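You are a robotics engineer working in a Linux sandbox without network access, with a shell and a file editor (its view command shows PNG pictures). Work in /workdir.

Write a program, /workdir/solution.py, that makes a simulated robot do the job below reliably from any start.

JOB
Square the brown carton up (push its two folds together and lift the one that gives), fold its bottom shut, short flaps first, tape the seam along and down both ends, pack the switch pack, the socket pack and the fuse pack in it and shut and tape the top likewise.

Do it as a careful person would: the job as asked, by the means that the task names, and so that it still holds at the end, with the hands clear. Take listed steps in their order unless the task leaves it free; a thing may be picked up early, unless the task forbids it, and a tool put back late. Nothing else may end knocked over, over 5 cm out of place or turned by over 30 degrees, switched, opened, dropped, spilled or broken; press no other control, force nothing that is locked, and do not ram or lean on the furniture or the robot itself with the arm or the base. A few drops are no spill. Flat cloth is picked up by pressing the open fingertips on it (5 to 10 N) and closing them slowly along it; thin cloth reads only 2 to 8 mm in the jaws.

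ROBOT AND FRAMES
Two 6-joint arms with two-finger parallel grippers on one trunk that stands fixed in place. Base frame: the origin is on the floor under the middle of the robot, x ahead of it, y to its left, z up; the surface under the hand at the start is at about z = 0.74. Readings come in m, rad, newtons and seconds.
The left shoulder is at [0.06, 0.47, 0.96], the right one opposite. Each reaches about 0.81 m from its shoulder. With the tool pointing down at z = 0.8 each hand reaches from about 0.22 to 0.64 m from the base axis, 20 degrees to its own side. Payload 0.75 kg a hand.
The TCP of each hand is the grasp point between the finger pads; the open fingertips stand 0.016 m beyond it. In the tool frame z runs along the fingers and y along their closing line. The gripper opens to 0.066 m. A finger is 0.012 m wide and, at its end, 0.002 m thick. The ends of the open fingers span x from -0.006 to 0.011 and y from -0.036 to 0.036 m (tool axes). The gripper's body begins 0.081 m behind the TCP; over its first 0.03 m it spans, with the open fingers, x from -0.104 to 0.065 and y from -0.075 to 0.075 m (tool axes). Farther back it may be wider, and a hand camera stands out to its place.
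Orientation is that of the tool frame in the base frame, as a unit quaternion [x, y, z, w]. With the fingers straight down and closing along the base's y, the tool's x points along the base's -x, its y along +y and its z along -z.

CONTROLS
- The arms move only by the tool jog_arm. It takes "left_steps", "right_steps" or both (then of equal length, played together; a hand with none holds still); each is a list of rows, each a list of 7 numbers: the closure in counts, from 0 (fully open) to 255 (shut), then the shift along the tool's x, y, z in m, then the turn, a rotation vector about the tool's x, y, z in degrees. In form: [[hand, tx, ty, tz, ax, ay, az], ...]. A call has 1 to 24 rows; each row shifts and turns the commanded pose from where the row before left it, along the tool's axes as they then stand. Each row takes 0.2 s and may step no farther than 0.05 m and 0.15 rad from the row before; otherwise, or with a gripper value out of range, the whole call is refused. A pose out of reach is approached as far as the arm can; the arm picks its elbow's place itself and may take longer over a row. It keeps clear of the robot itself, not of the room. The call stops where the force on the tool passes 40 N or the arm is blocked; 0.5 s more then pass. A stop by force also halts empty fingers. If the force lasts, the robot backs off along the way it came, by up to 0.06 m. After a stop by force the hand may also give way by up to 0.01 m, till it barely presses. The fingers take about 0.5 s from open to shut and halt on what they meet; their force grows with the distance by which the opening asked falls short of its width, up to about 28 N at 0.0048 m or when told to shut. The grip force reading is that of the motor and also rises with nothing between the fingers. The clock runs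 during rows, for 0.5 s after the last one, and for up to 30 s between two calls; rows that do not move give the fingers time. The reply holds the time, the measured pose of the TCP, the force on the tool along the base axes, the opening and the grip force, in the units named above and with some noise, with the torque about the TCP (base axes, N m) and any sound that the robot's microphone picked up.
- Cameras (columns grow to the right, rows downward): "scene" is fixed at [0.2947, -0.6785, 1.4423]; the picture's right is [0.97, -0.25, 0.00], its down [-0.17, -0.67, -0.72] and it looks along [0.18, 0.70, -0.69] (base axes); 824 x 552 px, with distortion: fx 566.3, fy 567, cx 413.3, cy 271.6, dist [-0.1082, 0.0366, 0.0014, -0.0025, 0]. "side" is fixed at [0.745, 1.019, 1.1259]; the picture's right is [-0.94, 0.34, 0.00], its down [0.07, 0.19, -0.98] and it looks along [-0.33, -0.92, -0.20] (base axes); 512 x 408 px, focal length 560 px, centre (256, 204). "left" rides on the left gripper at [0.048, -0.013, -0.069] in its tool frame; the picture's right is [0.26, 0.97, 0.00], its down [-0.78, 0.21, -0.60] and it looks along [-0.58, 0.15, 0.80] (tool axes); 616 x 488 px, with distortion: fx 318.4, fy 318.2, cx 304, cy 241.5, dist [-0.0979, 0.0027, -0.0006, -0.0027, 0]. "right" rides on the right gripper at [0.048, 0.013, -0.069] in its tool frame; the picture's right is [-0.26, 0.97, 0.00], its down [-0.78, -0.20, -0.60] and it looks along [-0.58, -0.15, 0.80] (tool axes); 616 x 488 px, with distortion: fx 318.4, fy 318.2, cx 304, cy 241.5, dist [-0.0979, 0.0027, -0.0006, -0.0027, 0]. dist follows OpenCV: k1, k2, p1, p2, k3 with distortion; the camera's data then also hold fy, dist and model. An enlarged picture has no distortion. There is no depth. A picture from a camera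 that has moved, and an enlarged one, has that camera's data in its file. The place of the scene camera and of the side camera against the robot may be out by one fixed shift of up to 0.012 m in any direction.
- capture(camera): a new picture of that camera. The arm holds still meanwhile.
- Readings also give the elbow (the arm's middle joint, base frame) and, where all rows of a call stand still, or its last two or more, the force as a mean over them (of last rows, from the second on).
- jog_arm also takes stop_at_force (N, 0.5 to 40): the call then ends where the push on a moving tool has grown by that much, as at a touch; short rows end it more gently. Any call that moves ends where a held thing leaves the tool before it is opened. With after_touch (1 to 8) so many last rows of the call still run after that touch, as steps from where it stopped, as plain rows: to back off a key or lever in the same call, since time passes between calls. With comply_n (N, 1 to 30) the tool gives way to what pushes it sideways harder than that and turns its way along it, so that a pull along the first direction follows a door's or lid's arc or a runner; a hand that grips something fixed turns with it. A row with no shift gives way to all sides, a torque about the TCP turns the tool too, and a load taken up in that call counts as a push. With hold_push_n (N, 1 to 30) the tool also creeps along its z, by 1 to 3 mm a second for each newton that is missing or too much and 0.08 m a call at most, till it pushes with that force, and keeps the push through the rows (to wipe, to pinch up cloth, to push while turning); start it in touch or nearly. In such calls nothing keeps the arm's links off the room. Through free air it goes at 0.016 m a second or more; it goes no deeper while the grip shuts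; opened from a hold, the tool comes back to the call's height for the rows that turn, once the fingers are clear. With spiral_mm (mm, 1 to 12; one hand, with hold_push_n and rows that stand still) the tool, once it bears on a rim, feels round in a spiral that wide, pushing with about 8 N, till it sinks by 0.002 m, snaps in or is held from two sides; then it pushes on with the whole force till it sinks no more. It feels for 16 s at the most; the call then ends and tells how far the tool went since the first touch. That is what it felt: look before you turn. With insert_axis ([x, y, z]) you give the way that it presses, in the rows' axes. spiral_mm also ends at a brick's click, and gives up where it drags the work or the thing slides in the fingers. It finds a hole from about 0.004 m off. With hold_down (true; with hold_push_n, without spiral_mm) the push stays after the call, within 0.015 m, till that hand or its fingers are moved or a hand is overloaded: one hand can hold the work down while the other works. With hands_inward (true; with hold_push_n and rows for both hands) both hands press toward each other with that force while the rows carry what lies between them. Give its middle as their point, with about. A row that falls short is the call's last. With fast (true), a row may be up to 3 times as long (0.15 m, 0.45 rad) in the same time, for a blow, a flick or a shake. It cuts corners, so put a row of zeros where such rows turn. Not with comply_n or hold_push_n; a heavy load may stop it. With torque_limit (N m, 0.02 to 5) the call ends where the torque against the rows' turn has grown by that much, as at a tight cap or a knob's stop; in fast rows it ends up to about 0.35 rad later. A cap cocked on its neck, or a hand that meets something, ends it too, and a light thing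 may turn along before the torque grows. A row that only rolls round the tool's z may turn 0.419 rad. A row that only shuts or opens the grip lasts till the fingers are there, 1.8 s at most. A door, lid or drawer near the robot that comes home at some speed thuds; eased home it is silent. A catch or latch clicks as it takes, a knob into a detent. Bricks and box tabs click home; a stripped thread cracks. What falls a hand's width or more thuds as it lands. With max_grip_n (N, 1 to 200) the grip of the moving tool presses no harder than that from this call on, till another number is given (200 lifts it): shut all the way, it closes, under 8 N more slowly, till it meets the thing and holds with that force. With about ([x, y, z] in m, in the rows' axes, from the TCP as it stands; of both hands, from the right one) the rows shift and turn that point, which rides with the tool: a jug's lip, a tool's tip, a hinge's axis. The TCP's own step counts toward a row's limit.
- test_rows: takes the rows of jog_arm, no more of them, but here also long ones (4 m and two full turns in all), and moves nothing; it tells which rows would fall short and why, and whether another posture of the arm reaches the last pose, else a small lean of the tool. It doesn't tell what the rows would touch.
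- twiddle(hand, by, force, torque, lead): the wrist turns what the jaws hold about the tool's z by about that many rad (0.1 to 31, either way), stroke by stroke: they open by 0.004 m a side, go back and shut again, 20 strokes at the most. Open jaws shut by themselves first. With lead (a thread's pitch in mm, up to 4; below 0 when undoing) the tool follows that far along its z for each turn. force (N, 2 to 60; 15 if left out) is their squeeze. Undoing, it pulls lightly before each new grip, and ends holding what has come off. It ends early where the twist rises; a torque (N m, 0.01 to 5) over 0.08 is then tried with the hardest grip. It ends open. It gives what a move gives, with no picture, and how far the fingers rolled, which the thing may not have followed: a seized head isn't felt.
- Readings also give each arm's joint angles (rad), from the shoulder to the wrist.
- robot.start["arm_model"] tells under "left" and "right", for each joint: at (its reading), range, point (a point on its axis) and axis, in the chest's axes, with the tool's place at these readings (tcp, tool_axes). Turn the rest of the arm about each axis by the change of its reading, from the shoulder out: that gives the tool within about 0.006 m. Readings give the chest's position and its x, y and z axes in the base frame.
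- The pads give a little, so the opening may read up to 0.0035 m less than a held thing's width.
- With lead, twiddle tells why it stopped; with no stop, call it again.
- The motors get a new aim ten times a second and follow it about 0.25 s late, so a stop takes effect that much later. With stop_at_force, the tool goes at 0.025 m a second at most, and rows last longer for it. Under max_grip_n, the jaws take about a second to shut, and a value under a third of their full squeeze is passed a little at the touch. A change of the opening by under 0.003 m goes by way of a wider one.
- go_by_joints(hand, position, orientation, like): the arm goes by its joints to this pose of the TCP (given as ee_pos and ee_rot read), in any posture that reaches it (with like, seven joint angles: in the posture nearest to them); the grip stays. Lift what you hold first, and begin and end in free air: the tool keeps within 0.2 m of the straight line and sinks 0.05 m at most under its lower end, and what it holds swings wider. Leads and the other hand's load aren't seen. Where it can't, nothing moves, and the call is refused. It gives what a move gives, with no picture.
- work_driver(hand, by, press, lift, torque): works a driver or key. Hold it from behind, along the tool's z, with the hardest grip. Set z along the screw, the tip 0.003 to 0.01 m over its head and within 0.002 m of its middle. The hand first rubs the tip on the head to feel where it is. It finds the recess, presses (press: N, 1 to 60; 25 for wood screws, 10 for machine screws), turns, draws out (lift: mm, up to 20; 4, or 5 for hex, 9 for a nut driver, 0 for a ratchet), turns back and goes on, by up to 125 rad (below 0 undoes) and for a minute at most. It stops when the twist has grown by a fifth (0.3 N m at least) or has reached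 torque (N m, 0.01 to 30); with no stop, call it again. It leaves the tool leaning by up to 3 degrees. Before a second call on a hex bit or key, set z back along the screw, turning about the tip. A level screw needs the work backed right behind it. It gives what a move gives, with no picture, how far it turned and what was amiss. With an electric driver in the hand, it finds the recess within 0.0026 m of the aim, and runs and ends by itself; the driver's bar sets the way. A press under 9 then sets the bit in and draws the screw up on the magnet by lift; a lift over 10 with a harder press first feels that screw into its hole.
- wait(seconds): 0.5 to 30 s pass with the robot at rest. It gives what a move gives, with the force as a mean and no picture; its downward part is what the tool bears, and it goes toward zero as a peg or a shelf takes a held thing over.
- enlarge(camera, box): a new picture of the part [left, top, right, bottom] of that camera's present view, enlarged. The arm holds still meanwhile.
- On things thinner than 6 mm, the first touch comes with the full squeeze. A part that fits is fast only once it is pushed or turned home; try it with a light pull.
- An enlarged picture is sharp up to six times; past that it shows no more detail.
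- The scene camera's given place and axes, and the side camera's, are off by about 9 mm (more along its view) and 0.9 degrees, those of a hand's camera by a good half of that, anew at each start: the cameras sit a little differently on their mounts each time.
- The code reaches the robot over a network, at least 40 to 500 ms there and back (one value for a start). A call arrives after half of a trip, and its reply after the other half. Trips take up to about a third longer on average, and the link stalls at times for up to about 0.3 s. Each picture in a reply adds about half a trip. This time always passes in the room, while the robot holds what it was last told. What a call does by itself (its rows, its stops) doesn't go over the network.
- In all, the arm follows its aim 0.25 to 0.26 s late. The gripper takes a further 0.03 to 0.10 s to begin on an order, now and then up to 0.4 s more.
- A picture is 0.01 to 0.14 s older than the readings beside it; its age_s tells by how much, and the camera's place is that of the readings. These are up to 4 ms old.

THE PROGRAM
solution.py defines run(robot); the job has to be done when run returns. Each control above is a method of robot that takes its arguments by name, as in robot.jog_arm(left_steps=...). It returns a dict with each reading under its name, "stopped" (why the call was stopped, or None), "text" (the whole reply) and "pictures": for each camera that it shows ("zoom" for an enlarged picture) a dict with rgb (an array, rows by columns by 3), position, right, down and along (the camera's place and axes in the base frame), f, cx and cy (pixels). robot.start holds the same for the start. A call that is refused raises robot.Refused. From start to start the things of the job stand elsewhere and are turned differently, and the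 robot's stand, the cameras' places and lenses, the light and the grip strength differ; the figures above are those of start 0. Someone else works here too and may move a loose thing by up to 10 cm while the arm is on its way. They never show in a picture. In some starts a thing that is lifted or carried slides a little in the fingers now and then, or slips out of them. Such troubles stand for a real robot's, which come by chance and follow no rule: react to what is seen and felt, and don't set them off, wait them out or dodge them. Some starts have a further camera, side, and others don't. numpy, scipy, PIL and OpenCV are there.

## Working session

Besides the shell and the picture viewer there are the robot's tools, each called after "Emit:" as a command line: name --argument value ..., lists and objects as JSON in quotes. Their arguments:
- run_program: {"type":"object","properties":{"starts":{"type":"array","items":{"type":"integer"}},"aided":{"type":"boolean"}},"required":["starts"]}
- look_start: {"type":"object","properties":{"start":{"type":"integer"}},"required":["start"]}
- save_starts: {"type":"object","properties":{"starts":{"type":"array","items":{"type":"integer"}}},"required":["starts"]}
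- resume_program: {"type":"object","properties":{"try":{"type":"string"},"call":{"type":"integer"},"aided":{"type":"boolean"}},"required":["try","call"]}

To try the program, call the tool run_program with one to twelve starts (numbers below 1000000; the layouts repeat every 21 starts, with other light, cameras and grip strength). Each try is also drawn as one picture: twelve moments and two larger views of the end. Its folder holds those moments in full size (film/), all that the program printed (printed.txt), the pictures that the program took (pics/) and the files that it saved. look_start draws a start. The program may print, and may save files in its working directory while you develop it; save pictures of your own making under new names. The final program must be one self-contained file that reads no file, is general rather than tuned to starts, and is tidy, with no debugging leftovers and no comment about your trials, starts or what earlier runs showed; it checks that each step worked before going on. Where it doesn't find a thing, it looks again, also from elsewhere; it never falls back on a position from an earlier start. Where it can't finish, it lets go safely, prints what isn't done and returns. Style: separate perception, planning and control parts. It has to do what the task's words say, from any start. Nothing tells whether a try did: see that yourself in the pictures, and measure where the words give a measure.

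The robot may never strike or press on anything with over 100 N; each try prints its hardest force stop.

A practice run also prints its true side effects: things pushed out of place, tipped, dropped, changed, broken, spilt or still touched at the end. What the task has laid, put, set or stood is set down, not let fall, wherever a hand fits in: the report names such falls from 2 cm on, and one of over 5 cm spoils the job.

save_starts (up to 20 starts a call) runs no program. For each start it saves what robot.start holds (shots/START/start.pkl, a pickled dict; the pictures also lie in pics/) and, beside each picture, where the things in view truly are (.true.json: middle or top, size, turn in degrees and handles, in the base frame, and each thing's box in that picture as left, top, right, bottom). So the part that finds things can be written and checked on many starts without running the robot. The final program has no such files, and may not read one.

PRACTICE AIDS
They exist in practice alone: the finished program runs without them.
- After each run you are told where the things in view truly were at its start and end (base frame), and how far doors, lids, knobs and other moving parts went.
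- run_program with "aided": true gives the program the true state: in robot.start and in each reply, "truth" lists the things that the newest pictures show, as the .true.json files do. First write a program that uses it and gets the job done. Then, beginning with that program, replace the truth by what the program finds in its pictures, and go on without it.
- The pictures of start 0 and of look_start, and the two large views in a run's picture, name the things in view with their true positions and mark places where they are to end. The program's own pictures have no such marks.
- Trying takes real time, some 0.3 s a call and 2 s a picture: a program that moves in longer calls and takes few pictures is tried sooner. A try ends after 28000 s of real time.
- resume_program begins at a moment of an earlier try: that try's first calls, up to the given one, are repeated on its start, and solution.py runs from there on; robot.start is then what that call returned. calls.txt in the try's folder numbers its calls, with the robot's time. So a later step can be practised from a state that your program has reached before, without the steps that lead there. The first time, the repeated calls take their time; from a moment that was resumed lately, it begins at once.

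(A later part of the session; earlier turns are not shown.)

Emit:
run_program --starts '[23,25,27,28,30,31,34,38,42,43]' --aided true

```text
start 23: the program ran to its end; ended at 582 s after 227 calls; force stops 0; side effects: none; picture: runs/079_start23/film.png
truly, at the start (base frame, m): brown carton middle [0.447, -0.16, 0.742], turned -66.0 degrees; switch pack middle [0.461, 0.164, 0.757], turned -152.0 degrees; brown carton inside top [0.406, -0.178, 0.818], turned -66.0 degrees; socket pack middle [0.637, 0.156, 0.759], turned -32.0 degrees; fuse pack middle [0.525, 0.036, 0.757], turned 87.0 degrees; brown carton left bottom flap middle [0.355, -0.162, 0.748], turned to 0.0 degrees (shut 90.0, open 0.0); brown carton front bottom flap middle [0.366, -0.196, 0.742], turned to 0.0 degrees (shut 90.0, open 0.0); brown carton left wall middle [0.433, -0.128, 0.748], turned to 2.0 degrees (shut 90.0, open 0.0); brown carton back bottom flap middle [0.427, -0.333, 0.751], turned to 0.0 degrees (shut 90.0, open 0.0); brown carton back wall middle [0.508, -0.297, 0.751], turned to 178.0 degrees (shut 90.0, open 0.0); brown carton right bottom flap middle [0.445, -0.363, 0.744], turned to -0.0 degrees (shut 90.0, open 0.0); brown carton left top flap middle [0.51, -0.093, 0.748], turned to 0.0 degrees (shut 90.0, open 0.0); brown carton front top flap middle [0.528, -0.124, 0.742], turned to 0.0 degrees (shut 90.0, open 0.0); brown carton right wall middle [0.522, -0.329, 0.744], turned to 2.0 degrees (shut 90.0, open 0.0); brown carton back top flap middle [0.589, -0.261, 0.751], turned to 0.0 degrees (shut 90.0, open 0.0); brown carton right top flap middle [0.6, -0.294, 0.744], turned to -0.0 degrees (shut 90.0, open 0.0)
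truly, at the end (base frame, m): brown carton middle [0.382, -0.135, 0.866], turned -34.0 degrees; switch pack middle [0.461, 0.164, 0.757], turned -152.0 degrees; brown carton inside top [0.425, -0.072, 0.911], turned -34.0 degrees; socket pack middle [0.637, 0.156, 0.759], turned -32.0 degrees; fuse pack middle [0.543, 0.091, 0.757], turned 129.0 degrees; brown carton front bottom flap middle [0.404, -0.104, 0.917], turned to 90.2 degrees (shut 90.0, open 0.0); brown carton right bottom flap middle [0.488, -0.113, 0.913], turned to 90.6 degrees (shut 90.0, open 0.0); brown carton back bottom flap middle [0.449, -0.041, 0.917], turned to 90.3 degrees (shut 90.0, open 0.0); brown carton right wall middle [0.519, -0.135, 0.866], turned to 88.9 degrees (shut 90.0, open 0.0); brown carton left bottom flap middle [0.365, -0.032, 0.913], turned to 90.0 degrees (shut 90.0, open 0.0)
truly, parts that move: brown carton left bottom flap turns from 90 (shut) to 0 (open) degrees: 0 at the start, 0 to 147.7 on the way, 90 at the end; brown carton front bottom flap turns from 90 (shut) to 0 (open) degrees: 0 at the start, -3.4 to 90.4 on the way, 90.2 at the end; brown carton left wall turns from 90 (shut) to 0 (open) degrees: 2 at the start, 2 to 135 on the way, 88.9 at the end; brown carton back bottom flap turns from 90 (shut) to 0 (open) degrees: 0 at the start, -2.8 to 90.3 on the way, 90.3 at the end; brown carton back wall turns from 90 (shut) to 0 (open) degrees: 178 at the start, 45 to 178 on the way, 91.1 at the end; brown carton right bottom flap turns from 90 (shut) to 0 (open) degrees: -0 at the start, -0 to 150.6 on the way, 90.6 at the end; brown carton left top flap turns from 90 (shut) to 0 (open) degrees: 0 at the start, 0 to 0 on the way, 0 at the end; brown carton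 front top flap turns from 90 (shut) to 0 (open) degrees: 0 at the start, -0.8 to 8.6 on the way, 1.5 at the end
== 0 look the table over @0 0s (477 -229 746) y-66 h-0 u0 c2 (0 -0 0 0)
40 see survey n16 q[] 13s shift [ 0.007 -0.001  0.017] err (-1 -1 1 1 0 0 0 -0 -0 0) (-1 -0 0 -1 -0)
== 1 square the carton up @41 99s (478 -228 746) y-66 h-0 u0 c2 (0 -0 0 0)
== 2 stand the carton bottom up @87 168s (434 -222 819) y-86 h-0 u0 c92 (0 0 0 0)
== 3 fold the bottom shut @103 193s (434 -85 866) y-36 h-90 u0 c85 (0 0 0 0)
== 4 tape the bottom @140 244s (433 -81 866) y-38 h-90 u0 c89 (89 91 52 52)
  strip |rr|||r||rrrr|rrrrrr||||r|||||r||||s (-11 0 -7) lateral -9 4
== 5 stand the carton on its bottom @225 385s (426 -72 866) y-34 h-90 u0 c89 (90 91 90 90)
TROUBLE Failure('the hands cannot turn the carton over') [('<lambda>', 2100), ('turn_over', 2278), ('carry', 2301)]
end @225 (426 -72 866) y-34 h-90 u0 c89 (90 91 90 90)

start 25: the program ran to its end; ended at 1139 s after 517 calls; force stops 0; side effects: none; picture: runs/079_start25/film.png
truly, at the start (base frame, m): brown carton middle [0.404, -0.041, 0.742], turned -73.0 degrees; switch pack middle [0.311, 0.188, 0.757], turned -50.0 degrees; brown carton inside top [0.361, -0.054, 0.818], turned -73.0 degrees; socket pack middle [0.485, 0.178, 0.759], turned 89.0 degrees; fuse pack middle [0.597, 0.167, 0.757], turned 28.0 degrees; brown carton back bottom flap middle [0.363, -0.21, 0.751], turned to 0.0 degrees (shut 90.0, open 0.0); brown carton front bottom flap middle [0.319, -0.067, 0.742], turned to 0.0 degrees (shut 90.0, open 0.0); brown carton left bottom flap middle [0.312, -0.032, 0.748], turned to 0.0 degrees (shut 90.0, open 0.0); brown carton back wall middle [0.447, -0.184, 0.751],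 turned to 178.0 degrees (shut 90.0, open 0.0); brown carton left wall middle [0.394, -0.008, 0.748], turned to 2.0 degrees (shut 90.0, open 0.0); brown carton right bottom flap middle [0.376, -0.243, 0.744], turned to -0.0 degrees (shut 90.0, open 0.0); brown carton right wall middle [0.458, -0.218, 0.744], turned to 2.0 degrees (shut 90.0, open 0.0); brown carton left top flap middle [0.475, 0.017, 0.748], turned to 0.0 degrees (shut 90.0, open 0.0); brown carton back top flap middle [0.532, -0.159, 0.751], turned to 0.0 degrees (shut 90.0, open 0.0); brown carton front top flap middle [0.489, -0.015, 0.742], turned to 0.0 degrees (shut 90.0, open 0.0); brown carton right top flap middle [0.539, -0.193, 0.744], turned to -0.0 degrees (shut 90.0, open 0.0)
truly, at the end (base frame, m): brown carton middle [0.432, -0.008, 0.792], turned -43.0 degrees; switch pack middle [0.417, -0.098, 0.764], turned -43.0 degrees; brown carton inside top [0.38, -0.065, 0.748], turned -43.0 degrees; socket pack middle [0.417, -0.098, 0.8], turned 138.0 degrees; fuse pack middle [0.339, -0.022, 0.764], turned -44.0 degrees
truly, parts that move: brown carton back bottom flap turns from 90 (shut) to 0 (open) degrees: 0 at the start, -1 to 90.3 on the way, 90 at the end; brown carton front bottom flap turns from 90 (shut) to 0 (open) degrees: 0 at the start, -0.5 to 90.3 on the way, 90 at the end; brown carton left bottom flap turns from 90 (shut) to 0 (open) degrees: 0 at the start, 0 to 149.8 on the way, 89.7 at the end; brown carton back wall turns from 90 (shut) to 0 (open) degrees: 178 at the start, 45 to 178 on the way, 91.2 at the end; brown carton left wall turns from 90 (shut) to 0 (open) degrees: 2 at the start, 2 to 135 on the way, 88.8 at the end; brown carton right bottom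 flap turns from 90 (shut) to 0 (open) degrees: -0 at the start, -0 to 150.1 on the way, 89.7 at the end; brown carton right wall turns from 90 (shut) to 0 (open) degrees: 2 at the start, 2 to 135 on the way, 88.8 at the end; brown carton left top flap turns from 90 (shut) to 0 (open) degrees: 0 at the start, -102.6 to 97.2 on the way, 89.9 at the end
== 0 look the table over @0 0s (426 -113 746) y-73 h-0 u-0 c2 (0 -0 0 0)
40 see survey n16 q[] 12s shift [0.001 0.002 0.14 ] err (-1 -1 0 -0 0 0 0 1 0 -0) (-0 0 -0 1 0)
== 1 square the carton up @41 84s (426 -113 746) y-73 h-0 u0 c2 (0 -0 0 0)
== 2 stand the carton bottom up @90 152s (391 -98 819) y-93 h-0 u0 c92 (-0 0 0 0)
== 3 fold the bottom shut @105 173s (381 -87 866) y-38 h-90 u0 c87 (-0 0 0 0)
== 4 tape the bottom @142 221s (383 -87 866) y-36 h-90 u0 c89 (90 90 52 52)
  strip |rrr|r|rrrr|rrrrrr|r|||r|r|||||r|s (-10 0 -4) lateral -7 2
== 5 stand the carton on its bottom @217 335s (381 -85 866) y-36 h-90 u0 c89 (90 90 90 90)
== 6 open the top flaps wide @232 366s (386 -66 792) y-43 h90 u0 c91 (-0 -0 0 1)
== 7 pack the switch pack @268 405s (383 -66 792) y-47 h90 u-0 c91 (-60 -60 -16 -16)
== 8 pack the socket pack @296 449s (383 -66 792) y-47 h90 u-0 c91 (-60 -60 -15 -16)
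== 9 pack the fuse pack @321 489s (383 -66 792) y-47 h90 u-0 c91 (-60 -60 -15 -16)
== 10 fold the top shut @355 536s (383 -66 792) y-47 h90 u-0 c91 (-60 -60 -15 -16)
== 11 tape the top @424 619s (382 -69 792) y-47 h90 u-0 c91 (88 88 51 52)
  strip |rrr|r|rrrr|rrrrrr|r|||r||r|||||r|s (-8 0 -4) lateral -4 7
end @515 (382 -66 792) y-43 h90 u-0 c91 (90 90 90 90)

start 27: the program ran to its end; ended at 1327 s after 531 calls; force stops 0; side effects: none; picture: runs/079_start27/film.png
truly, at the start (base frame, m): brown carton middle [0.482, 0.026, 0.742], turned -111.0 degrees; switch pack middle [0.36, 0.249, 0.757], turned 145.0 degrees; brown carton inside top [0.441, 0.042, 0.818], turned -111.0 degrees; socket pack middle [0.512, 0.232, 0.759], turned -3.0 degrees; fuse pack middle [0.684, 0.21, 0.757], turned -39.0 degrees; brown carton back bottom flap middle [0.346, -0.083, 0.751], turned to 0.0 degrees (shut 90.0, open 0.0); brown carton right bottom flap middle [0.337, -0.117, 0.744], turned to -0.0 degrees (shut 90.0, open 0.0); brown carton back wall middle [0.429, -0.114, 0.751], turned to 178.0 degrees (shut 90.0, open 0.0); brown carton right wall middle [0.417, -0.148, 0.744], turned to 2.0 degrees (shut 90.0, open 0.0); brown carton front bottom flap middle [0.399, 0.057, 0.742], turned to 0.0 degrees (shut 90.0, open 0.0); brown carton back top flap middle [0.512, -0.146, 0.751], turned to 0.0 degrees (shut 90.0, open 0.0); brown carton left bottom flap middle [0.415, 0.089, 0.748], turned to 0.0 degrees (shut 90.0, open 0.0); brown carton right top flap middle [0.496, -0.177, 0.744], turned to -0.0 degrees (shut 90.0, open 0.0); brown carton left wall middle [0.495, 0.059, 0.748], turned to 2.0 degrees (shut 90.0, open 0.0); brown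 carton front top flap middle [0.565, -0.006, 0.742], turned to 0.0 degrees (shut 90.0, open 0.0); brown carton left top flap middle [0.574, 0.029, 0.748], turned to 0.0 degrees (shut 90.0, open 0.0)
truly, at the end (base frame, m): brown carton middle [0.441, -0.016, 0.792], turned -44.0 degrees; switch pack middle [0.424, -0.106, 0.764], turned 137.0 degrees; brown carton inside top [0.387, -0.071, 0.748], turned -44.0 degrees; socket pack middle [0.426, -0.107, 0.8], turned -43.0 degrees; fuse pack middle [0.344, -0.03, 0.764], turned -44.0 degrees
truly, parts that move: brown carton back bottom flap turns from 90 (shut) to 0 (open) degrees: 0 at the start, 0 to 90.3 on the way, 90 at the end; brown carton right bottom flap turns from 90 (shut) to 0 (open) degrees: -0 at the start, -0 to 149.7 on the way, 89.7 at the end; brown carton back wall turns from 90 (shut) to 0 (open) degrees: 178 at the start, 45 to 178 on the way, 92 at the end; brown carton right wall turns from 90 (shut) to 0 (open) degrees: 2 at the start, 2 to 135 on the way, 88 at the end; brown carton front bottom flap turns from 90 (shut) to 0 (open) degrees: 0 at the start, 0 to 90.3 on the way, 90 at the end; brown carton back top flap turns from 90 (shut) to 0 (open) degrees: 0 at the start, -30.6 to 90.3 on the way, 89.9 at the end; brown carton left bottom flap turns from 90 (shut) to 0 (open) degrees: 0 at the start, 0 to 149.5 on the way, 89.7 at the end; brown carton right top flap turns from 90 (shut) to 0 (open) degrees: -0 at the start, -102.5 to 104.3 on the way, 89.9 at the end
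== 0 look the table over @0 0s (455 -45 746) y-110 h-0 u-0 c2 (0 -0 0 0)
40 see survey n16 q[] 12s shift [-0.008 -0.001 -0.005] err (0 1 1 1 1 -0 0 -1 -2 -1) (-0 -0 -0 -0 -0)
== 1 square the carton up @41 83s (455 -45 746) y-110 h-0 u0 c2 (0 -0 0 0)
== 2 stand the carton bottom up @97 164s (403 -15 819) y-97 h-0 u-0 c92 (0 0 0 0)
== 3 fold the bottom shut @112 189s (386 -89 866) y-38 h-90 u0 c88 (0 0 0 0)
== 4 tape the bottom @149 241s (388 -88 866) y-37 h-90 u0 c88 (90 90 52 52)
  strip |rr||r|r|rrrr|rrrrrr||||r||r||||r|s (-12 0 -10) lateral -10 -1
== 5 stand the carton on its bottom @231 373s (383 -83 866) y-35 h-90 u0 c88 (90 90 90 90)
== 6 open the top flaps wide @246 404s (390 -69 792) y-45 h90 u0 c92 (0 0 1 1)
== 7 pack the switch pack @286 451s (385 -68 792) y-46 h90 u-0 c92 (-60 -60 -15 -16)
== 8 pack the socket pack @309 487s (383 -69 792) y-45 h90 u-0 c92 (-60 -60 -15 -15)
== 9 pack the fuse pack @334 533s (383 -69 792) y-45 h90 u-0 c92 (-60 -60 -15 -15)
== 10 fold the top shut @369 586s (383 -69 792) y-45 h90 u-0 c92 (-61 -60 -15 -15)
== 11 tape the top @437 680s (382 -73 792) y-47 h90 u-0 c92 (88 88 52 53)
  strip |rrr|r|rrrr|rrrrrr|r|||r||||||r||sr|s (-15 0 -7) lateral -11 0
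end @529 (389 -73 792) y-45 h90 u-0 c92 (90 90 90 90)

start 28: the program ran to its end; ended at 1092 s after 494 calls; force stops 0; side effects: none; picture: runs/079_start28/film.png
truly, at the start (base frame, m): brown carton middle [0.371, -0.064, 0.742], turned -77.0 degrees; switch pack middle [0.32, 0.227, 0.757], turned -6.0 degrees; brown carton inside top [0.328, -0.074, 0.818], turned -77.0 degrees; socket pack middle [0.502, 0.205, 0.759], turned -76.0 degrees; fuse pack middle [0.667, 0.234, 0.757], turned 73.0 degrees; brown carton front bottom flap middle [0.285, -0.084, 0.742], turned to 0.0 degrees (shut 90.0, open 0.0); brown carton left bottom flap middle [0.281, -0.049, 0.748], turned to 0.0 degrees (shut 90.0, open 0.0); brown carton back bottom flap middle [0.32, -0.23, 0.751], turned to 0.0 degrees (shut 90.0, open 0.0); brown carton left wall middle [0.363, -0.03, 0.748], turned to 2.0 degrees (shut 90.0, open 0.0); brown carton back wall middle [0.406, -0.21, 0.751], turned to 178.0 degrees (shut 90.0, open 0.0); brown carton right bottom flap middle [0.332, -0.263, 0.744], turned to -0.0 degrees (shut 90.0, open 0.0); brown carton right wall middle [0.414, -0.244, 0.744], turned to 2.0 degrees (shut 90.0, open 0.0); brown carton front top flap middle [0.458, -0.043, 0.742], turned to 0.0 degrees (shut 90.0, open 0.0); brown carton left top flap middle [0.446, -0.01, 0.748], turned to 0.0 degrees (shut 90.0, open 0.0); brown carton back top flap middle [0.493, -0.189, 0.751], turned to 0.0 degrees (shut 90.0, open 0.0); brown carton right top flap middle [0.497, -0.224, 0.744], turned to -0.0 degrees (shut 90.0, open 0.0)
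truly, at the end (base frame, m): brown carton middle [0.44, -0.012, 0.792], turned -42.0 degrees; switch pack middle [0.425, -0.1, 0.764], turned -42.0 degrees; brown carton inside top [0.389, -0.069, 0.748], turned -42.0 degrees; socket pack middle [0.424, -0.102, 0.8], turned -42.0 degrees; fuse pack middle [0.346, -0.031, 0.764], turned 137.0 degrees
truly, parts that move: brown carton front bottom flap turns from 90 (shut) to 0 (open) degrees: 0 at the start, -1.5 to 90.4 on the way, 90 at the end; brown carton left bottom flap turns from 90 (shut) to 0 (open) degrees: 0 at the start, 0 to 150.3 on the way, 89.7 at the end; brown carton back bottom flap turns from 90 (shut) to 0 (open) degrees: 0 at the start, -1.5 to 90.4 on the way, 90 at the end; brown carton left wall turns from 90 (shut) to 0 (open) degrees: 2 at the start, 2 to 135 on the way, 89.3 at the end; brown carton back wall turns from 90 (shut) to 0 (open) degrees: 178 at the start, 45 to 178 on the way, 90.7 at the end; brown carton right bottom flap turns from 90 (shut) to 0 (open) degrees: -0 at the start, -0 to 151.1 on the way, 89.7 at the end; brown carton right wall turns from 90 (shut) to 0 (open) degrees: 2 at the start, 2 to 135 on the way, 89.3 at the end; brown carton front top flap turns from 90 (shut) to 0 (open) degrees: 0 at the start, -30.9 to 90.3 on the way, 90.2 at the end
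== 0 look the table over @0 0s (389 -137 746) y-77 h-0 u0 c2 (0 -0 0 0)
40 see survey n16 q[] 12s shift [-0.002  0.004  0.222] err (-0 0 0 1 -1 -0 -0 -0 1 -1) (-0 -0 -0 0 -1)
== 1 square the carton up @41 77s (389 -137 746) y-77 h-0 u0 c2 (0 -0 0 0)
== 2 stand the carton bottom up @67 118s (391 -139 819) y-77 h-0 u0 c92 (-0 -0 0 0)
== 3 fold the bottom shut @83 142s (384 -90 866) y-37 h-90 u0 c86 (-0 -0 0 0)
120 see carton n2 q[0.58] 1s err (1 -4) -0.1 c-3 (-3 -4 -1 20) BAD
== 4 tape the bottom @120 191s (383 -93 866) y-36 h-90 u0 c89 (90 91 52 52)
137 see carton n2 q[0.84] 0s err (-4 -1) 0.1 c-2 (-3 -4 -1 20) BAD
  strip |rrr||rrrrr|rrrrrr|r||||r||||r||||s (-16 0 -9) lateral -7 10
== 5 stand the carton on its bottom @201 315s (383 -91 866) y-36 h-90 u0 c89 (90 91 90 90)
== 6 open the top flaps wide @218 342s (387 -69 792) y-43 h90 u0 c91 (-0 0 1 1)
236 see carton n2 q[0.73] 1s err (-1 -0) -0.1 c-0 (0 1 21 1) BAD
== 7 pack the switch pack @254 380s (383 -66 792) y-45 h90 u-0 c91 (-60 -60 -16 -15)
== 8 pack the socket pack @274 412s (382 -68 792) y-45 h90 u-0 c91 (-60 -60 -16 -15)
== 9 pack the fuse pack @299 453s (382 -68 792) y-45 h90 u-0 c91 (-60 -60 -16 -15)
== 10 fold the top shut @330 495s (382 -68 792) y-45 h90 u0 c91 (-61 -60 -16 -15)
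358 ['tuck:2390', 'fold_top'] STOP stopped in row 2 (right hand): the held thing left the tool; the commanded pose is now the measured one
== 11 tape the top @400 579s (378 -73 792) y-48 h90 u-0 c91 (88 88 51 52)
  strip |rsrrr||rrrrr|rrrrrr|r|||r|r|||||r|s (-13 0 -9) lateral -4 14
end @492 (389 -69 792) y-42 h90 u-0 c91 (90 90 90 90)

start 30: the program ran to its end; ended at 1185 s after 545 calls; force stops 0; side effects: none; picture: runs/079_start30/film.png
truly, at the start (base frame, m): brown carton middle [0.409, -0.151, 0.742], turned -84.0 degrees; switch pack middle [0.349, 0.055, 0.757], turned 62.0 degrees; brown carton inside top [0.365, -0.155, 0.818], turned -84.0 degrees; socket pack middle [0.497, 0.069, 0.759], turned 126.0 degrees; fuse pack middle [0.611, -0.133, 0.757], turned 96.0 degrees; brown carton back bottom flap middle [0.336, -0.309, 0.751], turned to 0.0 degrees (shut 90.0, open 0.0); brown carton front bottom flap middle [0.321, -0.16, 0.742], turned to 0.0 degrees (shut 90.0, open 0.0); brown carton left bottom flap middle [0.321, -0.124, 0.748], turned to 0.0 degrees (shut 90.0, open 0.0); brown carton back wall middle [0.425, -0.3, 0.751], turned to 178.0 degrees (shut 90.0, open 0.0); brown carton left wall middle [0.406, -0.116, 0.748], turned to 2.0 degrees (shut 90.0, open 0.0); brown carton right bottom flap middle [0.344, -0.343, 0.744], turned to -0.0 degrees (shut 90.0, open 0.0); brown carton right wall middle [0.428, -0.335, 0.744], turned to 2.0 degrees (shut 90.0, open 0.0); brown carton back top flap middle [0.513, -0.291, 0.751], turned to 0.0 degrees (shut 90.0, open 0.0); brown carton front top flap middle [0.498, -0.142, 0.742], turned to 0.0 degrees (shut 90.0, open 0.0); brown carton left top flap middle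 [0.49, -0.107, 0.748], turned to 0.0 degrees (shut 90.0, open 0.0); brown carton right top flap middle [0.513, -0.326, 0.744], turned to -0.0 degrees (shut 90.0, open 0.0)
truly, at the end (base frame, m): brown carton middle [0.442, -0.014, 0.792], turned -43.0 degrees; switch pack middle [0.422, -0.101, 0.764], turned 137.0 degrees; brown carton inside top [0.39, -0.07, 0.748], turned -43.0 degrees; socket pack middle [0.422, -0.104, 0.8], turned 137.0 degrees; fuse pack middle [0.345, -0.031, 0.764], turned -43.0 degrees
truly, parts that move: brown carton back bottom flap turns from 90 (shut) to 0 (open) degrees: 0 at the start, -1.6 to 90.3 on the way, 90 at the end; brown carton front bottom flap turns from 90 (shut) to 0 (open) degrees: 0 at the start, -1.5 to 90.3 on the way, 90 at the end; brown carton left bottom flap turns from 90 (shut) to 0 (open) degrees: 0 at the start, 0 to 149.6 on the way, 89.7 at the end; brown carton back wall turns from 90 (shut) to 0 (open) degrees: 178 at the start, 45 to 178 on the way, 90.3 at the end; brown carton left wall turns from 90 (shut) to 0 (open) degrees: 2 at the start, 2 to 135 on the way, 89.7 at the end; brown carton right bottom flap turns from 90 (shut) to 0 (open) degrees: -0 at the start, -0 to 149.3 on the way, 89.7 at the end; brown carton right wall turns from 90 (shut) to 0 (open) degrees: 2 at the start, 2 to 135 on the way, 89.7 at the end; brown carton back top flap turns from 90 (shut) to 0 (open) degrees: 0 at the start, -32.8 to 90.3 on the way, 90.1 at the end
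== 0 look the table over @0 0s (417 -225 746) y-84 h-0 u0 c2 (0 -0 0 0)
42 see survey n16 q[] 12s shift [-0.003  0.004  0.719] err (0 -1 0 0 1 0 -0 0 -0 -0) (-0 -0 -0 -0 -1)
== 1 square the carton up @43 87s (417 -225 746) y-84 h-0 u0 c2 (0 -0 0 0)
== 2 stand the carton bottom up @108 174s (373 -216 819) y-89 h-0 u0 c92 (-0 -0 0 0)
== 3 fold the bottom shut @123 196s (382 -92 866) y-38 h-90 u0 c88 (-0 -0 0 0)
== 4 tape the bottom @160 242s (381 -95 866) y-38 h-90 u0 c89 (90 90 52 52)
  strip |rrr||rrrr|rrrrrr|r|||r|||||r||||s (-12 0 -7) lateral -8 6
== 5 stand the carton on its bottom @238 360s (380 -92 866) y-37 h-90 u0 c89 (90 90 90 90)
== 6 open the top flaps wide @255 388s (387 -71 792) y-43 h90 u-0 c91 (-0 -0 1 1)
273 see carton n2 q[0.76] 1s err (0 2) -0.2 c-0 (0 -3 21 3) BAD
== 7 pack the switch pack @291 424s (385 -68 792) y-44 h90 u-0 c91 (-60 -60 -16 -15)
== 8 pack the socket pack @313 458s (383 -69 792) y-44 h90 u-0 c91 (-60 -60 -16 -15)
== 9 pack the fuse pack @338 497s (383 -69 792) y-44 h90 u-0 c91 (-60 -60 -16 -15)
356 ['put_in:2464', 'pack'] STOP stopped in row 9 (left hand): the held thing left the tool; the commanded pose is now the measured one
== 10 fold the top shut @382 550s (383 -69 792) y-44 h90 u-0 c91 (-60 -60 -16 -15)
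402 see carton n2 q[0.71] 1s err (-1 1) -0.4 c0 (-0 -248 -0 3) BAD
== 11 tape the top @450 633s (381 -75 792) y-47 h90 u-0 c90 (87 87 51 52)
  strip |rsrrr|r|rrrr|rrrrrr|r|||r||r|||r|s (-8 0 -9) lateral -3 12
end @543 (390 -70 792) y-43 h90 u-0 c90 (90 90 90 90)

start 31: the program ran to its end; ended at 1179 s after 528 calls; force stops 0; side effects: none; picture: runs/079_start31/film.png
truly, at the start (base frame, m): brown carton middle [0.418, -0.162, 0.742], turned -107.0 degrees; switch pack middle [0.312, 0.076, 0.757], turned -93.0 degrees; brown carton inside top [0.375, -0.148, 0.818], turned -107.0 degrees; socket pack middle [0.423, 0.084, 0.759], turned 76.0 degrees; fuse pack middle [0.536, 0.096, 0.757], turned -155.0 degrees; brown carton back bottom flap middle [0.288, -0.278, 0.751], turned to 0.0 degrees (shut 90.0, open 0.0); brown carton back wall middle [0.373, -0.305, 0.751], turned to 178.0 degrees (shut 90.0, open 0.0); brown carton front bottom flap middle [0.333, -0.135, 0.742], turned to 0.0 degrees (shut 90.0, open 0.0); brown carton left bottom flap middle [0.347, -0.103, 0.748], turned to 0.0 degrees (shut 90.0, open 0.0); brown carton left wall middle [0.428, -0.128, 0.748], turned to 2.0 degrees (shut 90.0, open 0.0); brown carton right bottom flap middle [0.281, -0.313, 0.744], turned to -0.0 degrees (shut 90.0, open 0.0); brown carton right wall middle [0.362, -0.339, 0.744], turned to 2.0 degrees (shut 90.0, open 0.0); brown carton back top flap middle [0.458, -0.332, 0.751], turned to 0.0 degrees (shut 90.0, open 0.0); brown carton front top flap middle [0.503, -0.189, 0.742], turned to 0.0 degrees (shut 90.0, open 0.0); brown carton left top flap middle [0.509, -0.154, 0.748], turned to 0.0 degrees (shut 90.0, open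 0.0); brown carton right top flap middle [0.443, -0.364, 0.744], turned to -0.0 degrees (shut 90.0, open 0.0)
truly, at the end (base frame, m): brown carton middle [0.44, -0.01, 0.792], turned -43.0 degrees; switch pack middle [0.422, -0.1, 0.764], turned -43.0 degrees; brown carton inside top [0.387, -0.066, 0.748], turned -43.0 degrees; socket pack middle [0.425, -0.098, 0.8], turned 137.0 degrees; fuse pack middle [0.345, -0.027, 0.764], turned -43.0 degrees
truly, parts that move: brown carton back bottom flap turns from 90 (shut) to 0 (open) degrees: 0 at the start, 0 to 90.3 on the way, 90 at the end; brown carton back wall turns from 90 (shut) to 0 (open) degrees: 178 at the start, 45 to 178 on the way, 91.5 at the end; brown carton front bottom flap turns from 90 (shut) to 0 (open) degrees: 0 at the start, 0 to 90.4 on the way, 90 at the end; brown carton left bottom flap turns from 90 (shut) to 0 (open) degrees: 0 at the start, 0 to 149.7 on the way, 89.7 at the end; brown carton left wall turns from 90 (shut) to 0 (open) degrees: 2 at the start, 2 to 135 on the way, 88.5 at the end; brown carton right bottom flap turns from 90 (shut) to 0 (open) degrees: -0 at the start, -0 to 150.9 on the way, 89.7 at the end; brown carton right wall turns from 90 (shut) to 0 (open) degrees: 2 at the start, 2 to 135 on the way, 88.5 at the end; brown carton back top flap turns from 90 (shut) to 0 (open) degrees: 0 at the start, -33.4 to 90.3 on the way, 90.1 at the end
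== 0 look the table over @0 0s (395 -234 746) y-108 h-0 u-0 c2 (0 -0 0 0)
40 see survey n16 q[] 12s shift [-0.001  0.002  0.587] err (-0 -0 0 2 0 -0 0 -1 -0 -1) (0 -0 -1 -0 -0)
== 1 square the carton up @41 81s (395 -234 746) y-108 h-0 u-0 c2 (0 -0 0 0)
== 2 stand the carton bottom up @98 171s (382 -225 819) y-98 h-0 u0 c92 (0 0 0 0)
== 3 fold the bottom shut @113 196s (385 -86 866) y-38 h-90 u0 c87 (0 0 0 0)
== 4 tape the bottom @150 245s (389 -82 866) y-35 h-90 u0 c88 (90 91 52 52)
  strip |rrr||rrrr|rrrrrrr|r|||r|||||r||||s (-9 0 -3) lateral -8 2
== 5 stand the carton on its bottom @226 363s (388 -80 866) y-35 h-90 u0 c88 (90 91 90 90)
== 6 open the top flaps wide @241 391s (384 -70 792) y-45 h90 u-0 c92 (-0 -0 1 1)
== 7 pack the switch pack @279 432s (384 -68 792) y-46 h90 u-0 c92 (-60 -60 -17 -16)
== 8 pack the socket pack @301 468s (384 -67 792) y-46 h90 u-0 c92 (-60 -60 -17 -16)
== 9 pack the fuse pack @326 507s (384 -67 792) y-46 h90 u-0 c92 (-60 -60 -17 -16)
== 10 fold the top shut @366 565s (384 -66 792) y-46 h90 u-0 c92 (-60 -60 -17 -16)
394 ['tuck:2390', 'fold_top'] STOP stopped in row 2 (right hand): the held thing left the tool; the commanded pose is now the measured one
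== 11 tape the top @436 658s (380 -71 792) y-49 h90 u-0 c92 (88 88 51 52)
  strip |rrr|r|rrrr|rrrrrr|r|||r|r||||||r|srs (-10 0 -6) lateral -3 9
end @526 (388 -68 792) y-43 h90 u-0 c92 (90 90 90 90)

start 34: the program ran to its end; ended at 1303 s after 547 calls; force stops 0; side effects: none; picture: runs/079_start34/film.png
truly, at the start (base frame, m): brown carton middle [0.315, -0.094, 0.742], turned -74.0 degrees; switch pack middle [0.381, 0.132, 0.757], turned 96.0 degrees; brown carton inside top [0.272, -0.107, 0.818], turned -74.0 degrees; socket pack middle [0.524, 0.126, 0.759], turned -124.0 degrees; fuse pack middle [0.595, -0.111, 0.757], turned -54.0 degrees; brown carton left bottom flap middle [0.223, -0.084, 0.748], turned to 0.0 degrees (shut 90.0, open 0.0); brown carton front bottom flap middle [0.229, -0.119, 0.742], turned to 0.0 degrees (shut 90.0, open 0.0); brown carton left wall middle [0.305, -0.061, 0.748], turned to 2.0 degrees (shut 90.0, open 0.0); brown carton left top flap middle [0.387, -0.037, 0.748], turned to 0.0 degrees (shut 90.0, open 0.0); brown carton back bottom flap middle [0.27, -0.263, 0.751], turned to 0.0 degrees (shut 90.0, open 0.0); brown carton back wall middle [0.356, -0.238, 0.751], turned to 178.0 degrees (shut 90.0, open 0.0); brown carton front top flap middle [0.4, -0.07, 0.742], turned to 0.0 degrees (shut 90.0, open 0.0); brown carton right bottom flap middle [0.284, -0.296, 0.744], turned to -0.0 degrees (shut 90.0, open 0.0); brown carton right wall middle [0.366, -0.272, 0.744], turned to 2.0 degrees (shut 90.0, open 0.0); brown carton back top flap middle [0.441, -0.214, 0.751], turned to 0.0 degrees (shut 90.0, open 0.0); brown carton right top flap middle [0.447, -0.249, 0.744], turned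 to -0.0 degrees (shut 90.0, open 0.0)
truly, at the end (base frame, m): brown carton middle [0.427, -0.007, 0.792], turned -42.0 degrees; switch pack middle [0.413, -0.095, 0.764], turned 139.0 degrees; brown carton inside top [0.376, -0.064, 0.748], turned -42.0 degrees; socket pack middle [0.415, -0.096, 0.8], turned 139.0 degrees; fuse pack middle [0.332, -0.027, 0.764], turned 138.0 degrees; brown carton right top flap middle [0.432, -0.115, 0.839], turned to 89.8 degrees (shut 90.0, open 0.0); brown carton back top flap middle [0.354, -0.096, 0.843], turned to 90.0 degrees (shut 90.0, open 0.0)
truly, parts that move: brown carton left bottom flap turns from 90 (shut) to 0 (open) degrees: 0 at the start, 0 to 150.4 on the way, 89.7 at the end; brown carton front bottom flap turns from 90 (shut) to 0 (open) degrees: 0 at the start, 0 to 90.4 on the way, 90 at the end; brown carton left wall turns from 90 (shut) to 0 (open) degrees: 2 at the start, 2 to 135 on the way, 88.3 at the end; brown carton left top flap turns from 90 (shut) to 0 (open) degrees: 0 at the start, -101.6 to 97.9 on the way, 89.8 at the end; brown carton back bottom flap turns from 90 (shut) to 0 (open) degrees: 0 at the start, -0.1 to 90.4 on the way, 90 at the end; brown carton back wall turns from 90 (shut) to 0 (open) degrees: 178 at the start, 45 to 178 on the way, 91.7 at the end; brown carton front top flap turns from 90 (shut) to 0 (open) degrees: 0 at the start, -30.7 to 90.3 on the way, 90.1 at the end; brown carton right bottom flap turns from 90 (shut) to 0 (open) degrees: -0 at the start, -0 to 151.3 on the way, 89.7 at the end
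== 0 look the table over @0 0s (336 -166 746) y-74 h-0 u0 c2 (0 -0 0 0)
40 see survey n16 q[] 13s shift [ 0.006 -0.003 -0.548] err (-0 -1 1 1 0 0 1 0 -1 -0) (0 -0 0 -0 0)
== 1 square the carton up @41 95s (336 -166 746) y-74 h-0 u0 c2 (0 -0 0 0)
== 2 stand the carton bottom up @107 193s (360 -91 819) y-93 h-0 u0 c92 (0 -0 0 0)
== 3 fold the bottom shut @122 217s (374 -85 866) y-37 h-90 u0 c88 (0 -0 0 0)
== 4 tape the bottom @159 264s (380 -78 866) y-36 h-90 u0 c88 (91 91 52 52)
  strip |rrr|r|rrr|rrrrrr|r|||r|r|||||r|s (-10 0 -2) lateral -5 1
== 5 stand the carton on its bottom @239 394s (378 -74 866) y-36 h-90 u0 c88 (91 91 90 90)
== 6 open the top flaps wide @253 419s (380 -62 792) y-43 h90 u-0 c92 (0 0 1 1)
271 see carton n2 q[0.82] 1s err (0 1) -0.1 c0 (0 1 15 1) BAD
== 7 pack the switch pack @289 458s (376 -56 792) y-45 h90 u-0 c92 (-59 -60 -16 -15)
== 8 pack the socket pack @314 496s (376 -56 792) y-45 h90 u-0 c92 (-59 -60 -16 -15)
== 9 pack the fuse pack @343 542s (376 -56 792) y-45 h90 u-0 c92 (-59 -60 -16 -15)
== 10 fold the top shut @383 605s (376 -56 792) y-45 h90 u-0 c92 (-59 -60 -16 -15)
== 11 tape the top @452 697s (373 -63 792) y-47 h90 u-0 c92 (88 88 51 53)
482 see carton n2 q[0.68] 0s err (9 5) 1.2 c-0 (-1 -1 0 1) BAD
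  strip |rrr|r|rrr|rrrrrr|r|||r|r|||||r|s (-6 0 -2) lateral -5 5
end @545 (378 -66 792) y-41 h90 u0 c92 (90 90 90 90)

start 38: the program ran to its end; ended at 1123 s after 501 calls; force stops 0; side effects: none; picture: runs/079_start38/film.png
truly, at the start (base frame, m): brown carton middle [0.357, -0.008, 0.742], turned -79.0 degrees; switch pack middle [0.311, 0.213, 0.757], turned -65.0 degrees; brown carton inside top [0.313, -0.017, 0.818], turned -79.0 degrees; socket pack middle [0.501, 0.269, 0.759], turned 165.0 degrees; fuse pack middle [0.559, 0.078, 0.757], turned -102.0 degrees; brown carton front bottom flap middle [0.27, -0.025, 0.742], turned to 0.0 degrees (shut 90.0, open 0.0); brown carton left bottom flap middle [0.267, 0.01, 0.748], turned to 0.0 degrees (shut 90.0, open 0.0); brown carton back bottom flap middle [0.299, -0.172, 0.751], turned to 0.0 degrees (shut 90.0, open 0.0); brown carton left wall middle [0.35, 0.026, 0.748], turned to 2.0 degrees (shut 90.0, open 0.0); brown carton back wall middle [0.386, -0.155, 0.751], turned to 178.0 degrees (shut 90.0, open 0.0); brown carton right bottom flap middle [0.309, -0.206, 0.744], turned to -0.0 degrees (shut 90.0, open 0.0); brown carton right wall middle [0.393, -0.19, 0.744], turned to 2.0 degrees (shut 90.0, open 0.0); brown carton left top flap middle [0.433, 0.043, 0.748], turned to 0.0 degrees (shut 90.0, open 0.0); brown carton front top flap middle [0.444, 0.009, 0.742], turned to 0.0 degrees (shut 90.0, open 0.0); brown carton back top flap middle [0.473, -0.138, 0.751], turned to 0.0 degrees (shut 90.0, open 0.0); red tape gun middle [0.425, -0.323, 0.769], turned 2.0 degrees
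truly, at the end (base frame, m): brown carton middle [0.439, -0.01, 0.792], turned -43.0 degrees; switch pack middle [0.421, -0.099, 0.764], turned -43.0 degrees; brown carton inside top [0.386, -0.065, 0.748], turned -43.0 degrees; socket pack middle [0.42, -0.098, 0.8], turned 138.0 degrees; fuse pack middle [0.343, -0.028, 0.764], turned 136.0 degrees; red tape gun middle [0.437, -0.32, 0.769], turned 2.0 degrees
truly, parts that move: brown carton front bottom flap turns from 90 (shut) to 0 (open) degrees: 0 at the start, -0.5 to 90.3 on the way, 90 at the end; brown carton left bottom flap turns from 90 (shut) to 0 (open) degrees: 0 at the start, 0 to 149.7 on the way, 89.7 at the end; brown carton back bottom flap turns from 90 (shut) to 0 (open) degrees: 0 at the start, -1 to 90.3 on the way, 90 at the end; brown carton left wall turns from 90 (shut) to 0 (open) degrees: 2 at the start, 2 to 135 on the way, 88.8 at the end; brown carton back wall turns from 90 (shut) to 0 (open) degrees: 178 at the start, 45 to 178 on the way, 91.2 at the end; brown carton right bottom flap turns from 90 (shut) to 0 (open) degrees: -0 at the start, -0 to 150.5 on the way, 89.7 at the end; brown carton right wall turns from 90 (shut) to 0 (open) degrees: 2 at the start, 2 to 135 on the way, 88.8 at the end; brown carton left top flap turns from 90 (shut) to 0 (open) degrees: 0 at the start, -102.5 to 98.2 on the way, 89.9 at the end
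== 0 look the table over @0 0s (372 -82 746) y-79 h-0 u0 c2 (0 -0 0 0)
40 see survey n16 q[] 12s shift [-0.004 -0.005 -0.258] err (-0 -0 1 0 -0 0 0 -0 -0 -0) (0 0 -0 -0 0)
== 1 square the carton up @41 83s (372 -82 746) y-79 h-0 u0 c2 (0 -0 0 0)
== 2 stand the carton bottom up @88 163s (381 9 819) y-93 h-0 u0 c92 (-0 -0 0 0)
== 3 fold the bottom shut @103 184s (382 -64 866) y-35 h-90 u0 c88 (-0 -0 0 0)
== 4 tape the bottom @140 233s (383 -64 866) y-36 h-90 u0 c89 (90 90 52 52)
  strip |rrr|r|rrr|rrrrrr|r||||r|||||r|||s (-8 0 -3) lateral -5 1
== 5 stand the carton on its bottom @215 353s (382 -63 866) y-36 h-90 u0 c89 (90 90 90 90)
== 6 open the top flaps wide @229 379s (388 -64 792) y-43 h90 u0 c91 (-0 0 1 1)
== 7 pack the switch pack @265 420s (385 -65 792) y-45 h90 u0 c91 (-60 -59 -15 -15)
== 8 pack the socket pack @289 456s (383 -66 792) y-44 h90 u-0 c91 (-59 -59 -15 -15)
== 9 pack the fuse pack @316 502s (383 -66 792) y-44 h90 u-0 c91 (-59 -59 -15 -15)
== 10 fold the top shut @346 544s (383 -66 792) y-44 h90 u0 c91 (-60 -59 -15 -15)
== 11 tape the top @414 635s (380 -71 792) y-47 h90 u0 c91 (88 88 51 52)
  strip |rrr|r|rrrr|rrrrrr|r|||r||||||r||sr|s (-10 0 -3) lateral -4 8
end @499 (388 -66 792) y-43 h90 u0 c91 (90 90 90 90)

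start 42: the program ran to its end; ended at 1131 s after 526 calls; force stops 0; side effects: none; picture: runs/079_start42/film.png
truly, at the start (base frame, m): brown carton middle [0.276, -0.046, 0.742], turned -81.0 degrees; switch pack middle [0.319, 0.161, 0.757], turned 91.0 degrees; brown carton inside top [0.232, -0.053, 0.818], turned -81.0 degrees; socket pack middle [0.468, 0.131, 0.759], turned -50.0 degrees; fuse pack middle [0.557, -0.043, 0.757], turned 97.0 degrees; brown carton left top flap middle [0.354, 0.002, 0.748], turned to 0.0 degrees (shut 90.0, open 0.0); brown carton left wall middle [0.27, -0.011, 0.748], turned to 2.0 degrees (shut 90.0, open 0.0); brown carton back top flap middle [0.387, -0.18, 0.751], turned to 0.0 degrees (shut 90.0, open 0.0); brown carton back wall middle [0.3, -0.194, 0.751], turned to 178.0 degrees (shut 90.0, open 0.0); brown carton front top flap middle [0.364, -0.032, 0.742], turned to 0.0 degrees (shut 90.0, open 0.0); brown carton right top flap middle [0.389, -0.215, 0.744], turned to -0.0 degrees (shut 90.0, open 0.0); brown carton right wall middle [0.305, -0.229, 0.744], turned to 2.0 degrees (shut 90.0, open 0.0); brown carton back bottom flap middle [0.212, -0.208, 0.751], turned to 0.0 degrees (shut 90.0, open 0.0); brown carton left bottom flap middle [0.186, -0.025, 0.748], turned to 0.0 degrees (shut 90.0, open 0.0); brown carton front bottom flap middle [0.188, -0.06, 0.742], turned to 0.0 degrees (shut 90.0, open 0.0); brown carton right bottom flap middle [0.221, -0.242, 0.744], turned to -0.0 degrees (shut 90.0, open 0.0)
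truly, at the end (base frame, m): brown carton middle [0.436, -0.007, 0.792], turned -42.0 degrees; switch pack middle [0.417, -0.096, 0.764], turned 138.0 degrees; brown carton inside top [0.384, -0.064, 0.748], turned -42.0 degrees; socket pack middle [0.422, -0.097, 0.8], turned -43.0 degrees; fuse pack middle [0.344, -0.026, 0.764], turned -42.0 degrees
truly, parts that move: brown carton left top flap turns from 90 (shut) to 0 (open) degrees: 0 at the start, -101.6 to 98.3 on the way, 89.9 at the end; brown carton left wall turns from 90 (shut) to 0 (open) degrees: 2 at the start, 2 to 135 on the way, 87.6 at the end; brown carton back top flap turns from 90 (shut) to 0 (open) degrees: 0 at the start, -36.1 to 90.3 on the way, 90.1 at the end; brown carton back wall turns from 90 (shut) to 0 (open) degrees: 178 at the start, 45 to 178 on the way, 92.4 at the end; brown carton front top flap turns from 90 (shut) to 0 (open) degrees: 0 at the start, -32 to 90.3 on the way, 90.2 at the end; brown carton right top flap turns from 90 (shut) to 0 (open) degrees: -0 at the start, -104 to 104.3 on the way, 89.9 at the end; brown carton right wall turns from 90 (shut) to 0 (open) degrees: 2 at the start, 2 to 135 on the way, 87.6 at the end; brown carton back bottom flap turns from 90 (shut) to 0 (open) degrees: 0 at the start, -0.3 to 90.4 on the way, 90 at the end
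== 0 look the table over @0 0s (287 -120 746) y-81 h-0 u-0 c2 (0 -0 0 0)
42 see survey n16 q[] 11s shift [-0.001  0.003 -1.03 ] err (1 -6 3 -5 -1 19 -2 -4 -1 -4) (0 0 1 0 0)
== 1 square the carton up @43 85s (287 -120 746) y-81 h-0 u0 c2 (0 -0 0 0)
76 see lying n1 q[0.96] 1s err (-3 -7) -0.2 BAD
== 2 stand the carton bottom up @99 171s (348 -120 819) y-93 h-0 u0 c92 (-0 -0 0 0)
== 3 fold the bottom shut @114 193s (381 -86 866) y-37 h-90 u0 c88 (-0 -0 0 0)
== 4 tape the bottom @152 242s (391 -80 866) y-35 h-90 u0 c88 (90 91 52 52)
  strip |rrr||rrrr|rrrrrrr|r|||r|||||r||||s (-8 0 -5) lateral -6 3
== 5 stand the carton on its bottom @229 360s (389 -78 866) y-35 h-90 u0 c88 (90 90 90 90)
== 6 open the top flaps wide @245 388s (388 -60 792) y-42 h90 u0 c92 (-0 0 1 1)
== 7 pack the switch pack @282 429s (383 -62 792) y-44 h90 u-0 c92 (-59 -60 -18 -16)
== 8 pack the socket pack @304 464s (383 -61 792) y-44 h90 u-0 c92 (-59 -60 -18 -16)
== 9 pack the fuse pack @330 509s (383 -61 792) y-44 h90 u-0 c92 (-59 -60 -18 -16)
364 see lying n2 q[0.22, 0.86] 1s err (-2 -6) 0.4 BAD
== 10 fold the top shut @364 555s (384 -59 792) y-44 h90 u-0 c92 (-59 -60 -18 -16)
390 ['tuck:2390', 'fold_top'] STOP stopped in row 2 (right hand): the held thing left the tool; the commanded pose is now the measured one
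== 11 tape the top @432 639s (381 -64 792) y-45 h90 u-0 c92 (89 89 52 53)
  strip |rrr||rrrrr|rrrrrr|r|||r|||||r|||sr|s (-8 0 -5) lateral -6 6
end @524 (386 -66 792) y-42 h90 u-0 c92 (90 90 90 90)

start 43: the program ran to its end; ended at 1224 s after 546 calls; force stops 0; side effects: none; picture: runs/079_start43/film.png
truly, at the start (base frame, m): brown carton middle [0.306, -0.127, 0.742], turned -65.0 degrees; switch pack middle [0.352, 0.118, 0.757], turned 29.0 degrees; brown carton inside top [0.266, -0.147, 0.818], turned -65.0 degrees; socket pack middle [0.492, 0.094, 0.759], turned 74.0 degrees; fuse pack middle [0.589, 0.018, 0.757], turned -109.0 degrees; brown carton back wall middle [0.371, -0.263, 0.751], turned to 178.0 degrees (shut 90.0, open 0.0); brown carton right wall middle [0.386, -0.295, 0.744], turned to 2.0 degrees (shut 90.0, open 0.0); brown carton back top flap middle [0.451, -0.225, 0.751], turned to 0.0 degrees (shut 90.0, open 0.0); brown carton back bottom flap middle [0.291, -0.301, 0.751], turned to 0.0 degrees (shut 90.0, open 0.0); brown carton right top flap middle [0.463, -0.258, 0.744], turned to -0.0 degrees (shut 90.0, open 0.0); brown carton right bottom flap middle [0.309, -0.331, 0.744], turned to -0.0 degrees (shut 90.0, open 0.0); red tape gun middle [0.459, -0.463, 0.769], turned 8.0 degrees; brown carton left top flap middle [0.368, -0.059, 0.748], turned to 0.0 degrees (shut 90.0, open 0.0); brown carton left wall middle [0.291, -0.096, 0.748], turned to 2.0 degrees (shut 90.0, open 0.0); brown carton front top flap middle [0.387, -0.089, 0.742], turned to 0.0 degrees (shut 90.0, open 0.0); brown carton front bottom flap middle [0.226, -0.166, 0.742], turned to 0.0 degrees (shut 90.0, open 0.0)
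truly, at the end (base frame, m): brown carton middle [0.439, -0.008, 0.792], turned -42.0 degrees; switch pack middle [0.422, -0.096, 0.764], turned 138.0 degrees; brown carton inside top [0.387, -0.064, 0.748], turned -42.0 degrees; socket pack middle [0.423, -0.097, 0.8], turned 138.0 degrees; fuse pack middle [0.343, -0.023, 0.764], turned -40.0 degrees
truly, parts that move: brown carton back wall turns from 90 (shut) to 0 (open) degrees: 178 at the start, 45 to 178 on the way, 91.6 at the end; brown carton right wall turns from 90 (shut) to 0 (open) degrees: 2 at the start, 2 to 135 on the way, 88.4 at the end; brown carton back top flap turns from 90 (shut) to 0 (open) degrees: 0 at the start, -33.3 to 90.3 on the way, 90 at the end; brown carton back bottom flap turns from 90 (shut) to 0 (open) degrees: 0 at the start, -1.5 to 90.3 on the way, 90 at the end; brown carton right top flap turns from 90 (shut) to 0 (open) degrees: -0 at the start, -104.3 to 104.3 on the way, 89.9 at the end; brown carton right bottom flap turns from 90 (shut) to 0 (open) degrees: -0 at the start, -0 to 148.6 on the way, 89.7 at the end; brown carton left top flap turns from 90 (shut) to 0 (open) degrees: 0 at the start, -103.7 to 99.3 on the way, 89.8 at the end; brown carton left wall turns from 90 (shut) to 0 (open) degrees: 2 at the start, 2 to 135 on the way, 88.4 at the end
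== 0 look the table over @0 0s (339 -196 746) y-64 h-0 u0 c2 (0 -0 0 0)
41 see survey n16 q[] 12s shift [-0.001  0.     0.155] err (0 -0 0 -0 -0 1 -0 0 0 -1) (-0 -0 -1 -1 -0)
== 1 square the carton up @42 86s (339 -196 746) y-64 h-0 u0 c2 (0 -0 0 0)
== 2 stand the carton bottom up @106 186s (356 -143 819) y-93 h-0 u0 c92 (0 -0 0 0)
== 3 fold the bottom shut @121 210s (385 -86 866) y-38 h-90 u0 c88 (0 -0 0 0)
== 4 tape the bottom @162 263s (392 -83 866) y-38 h-90 u0 c88 (90 89 52 52)
  strip |rrr||rrrrr|rrrrrr|r|||r|||||r||||s (-18 0 -12) lateral -12 -1
== 5 stand the carton on its bottom @249 397s (391 -81 866) y-37 h-90 u0 c88 (90 90 90 90)
== 6 open the top flaps wide @263 423s (391 -63 792) y-43 h90 u0 c92 (0 0 1 0)
281 see carton n2 q[0.79] 1s err (-1 1) -0.3 c-0 (1 -3 17 1) BAD
== 7 pack the switch pack @299 461s (389 -60 792) y-45 h90 u-0 c92 (-60 -60 -17 -16)
== 8 pack the socket pack @321 498s (388 -60 792) y-44 h90 u-0 c92 (-60 -60 -17 -16)
== 9 pack the fuse pack @343 529s (388 -60 792) y-44 h90 u-0 c92 (-60 -60 -17 -16)
== 10 fold the top shut @383 589s (390 -61 792) y-44 h90 u-0 c92 (-61 -60 -16 -16)
== 11 tape the top @450 675s (385 -67 792) y-47 h90 u-0 c92 (88 88 51 52)
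  strip |rsrsrrr||rrrr|rrrrrr|r|||r||||||r||sr|s (-15 0 -11) lateral -9 3
end @544 (388 -66 792) y-42 h90 u-0 c92 (90 90 90 90)
```

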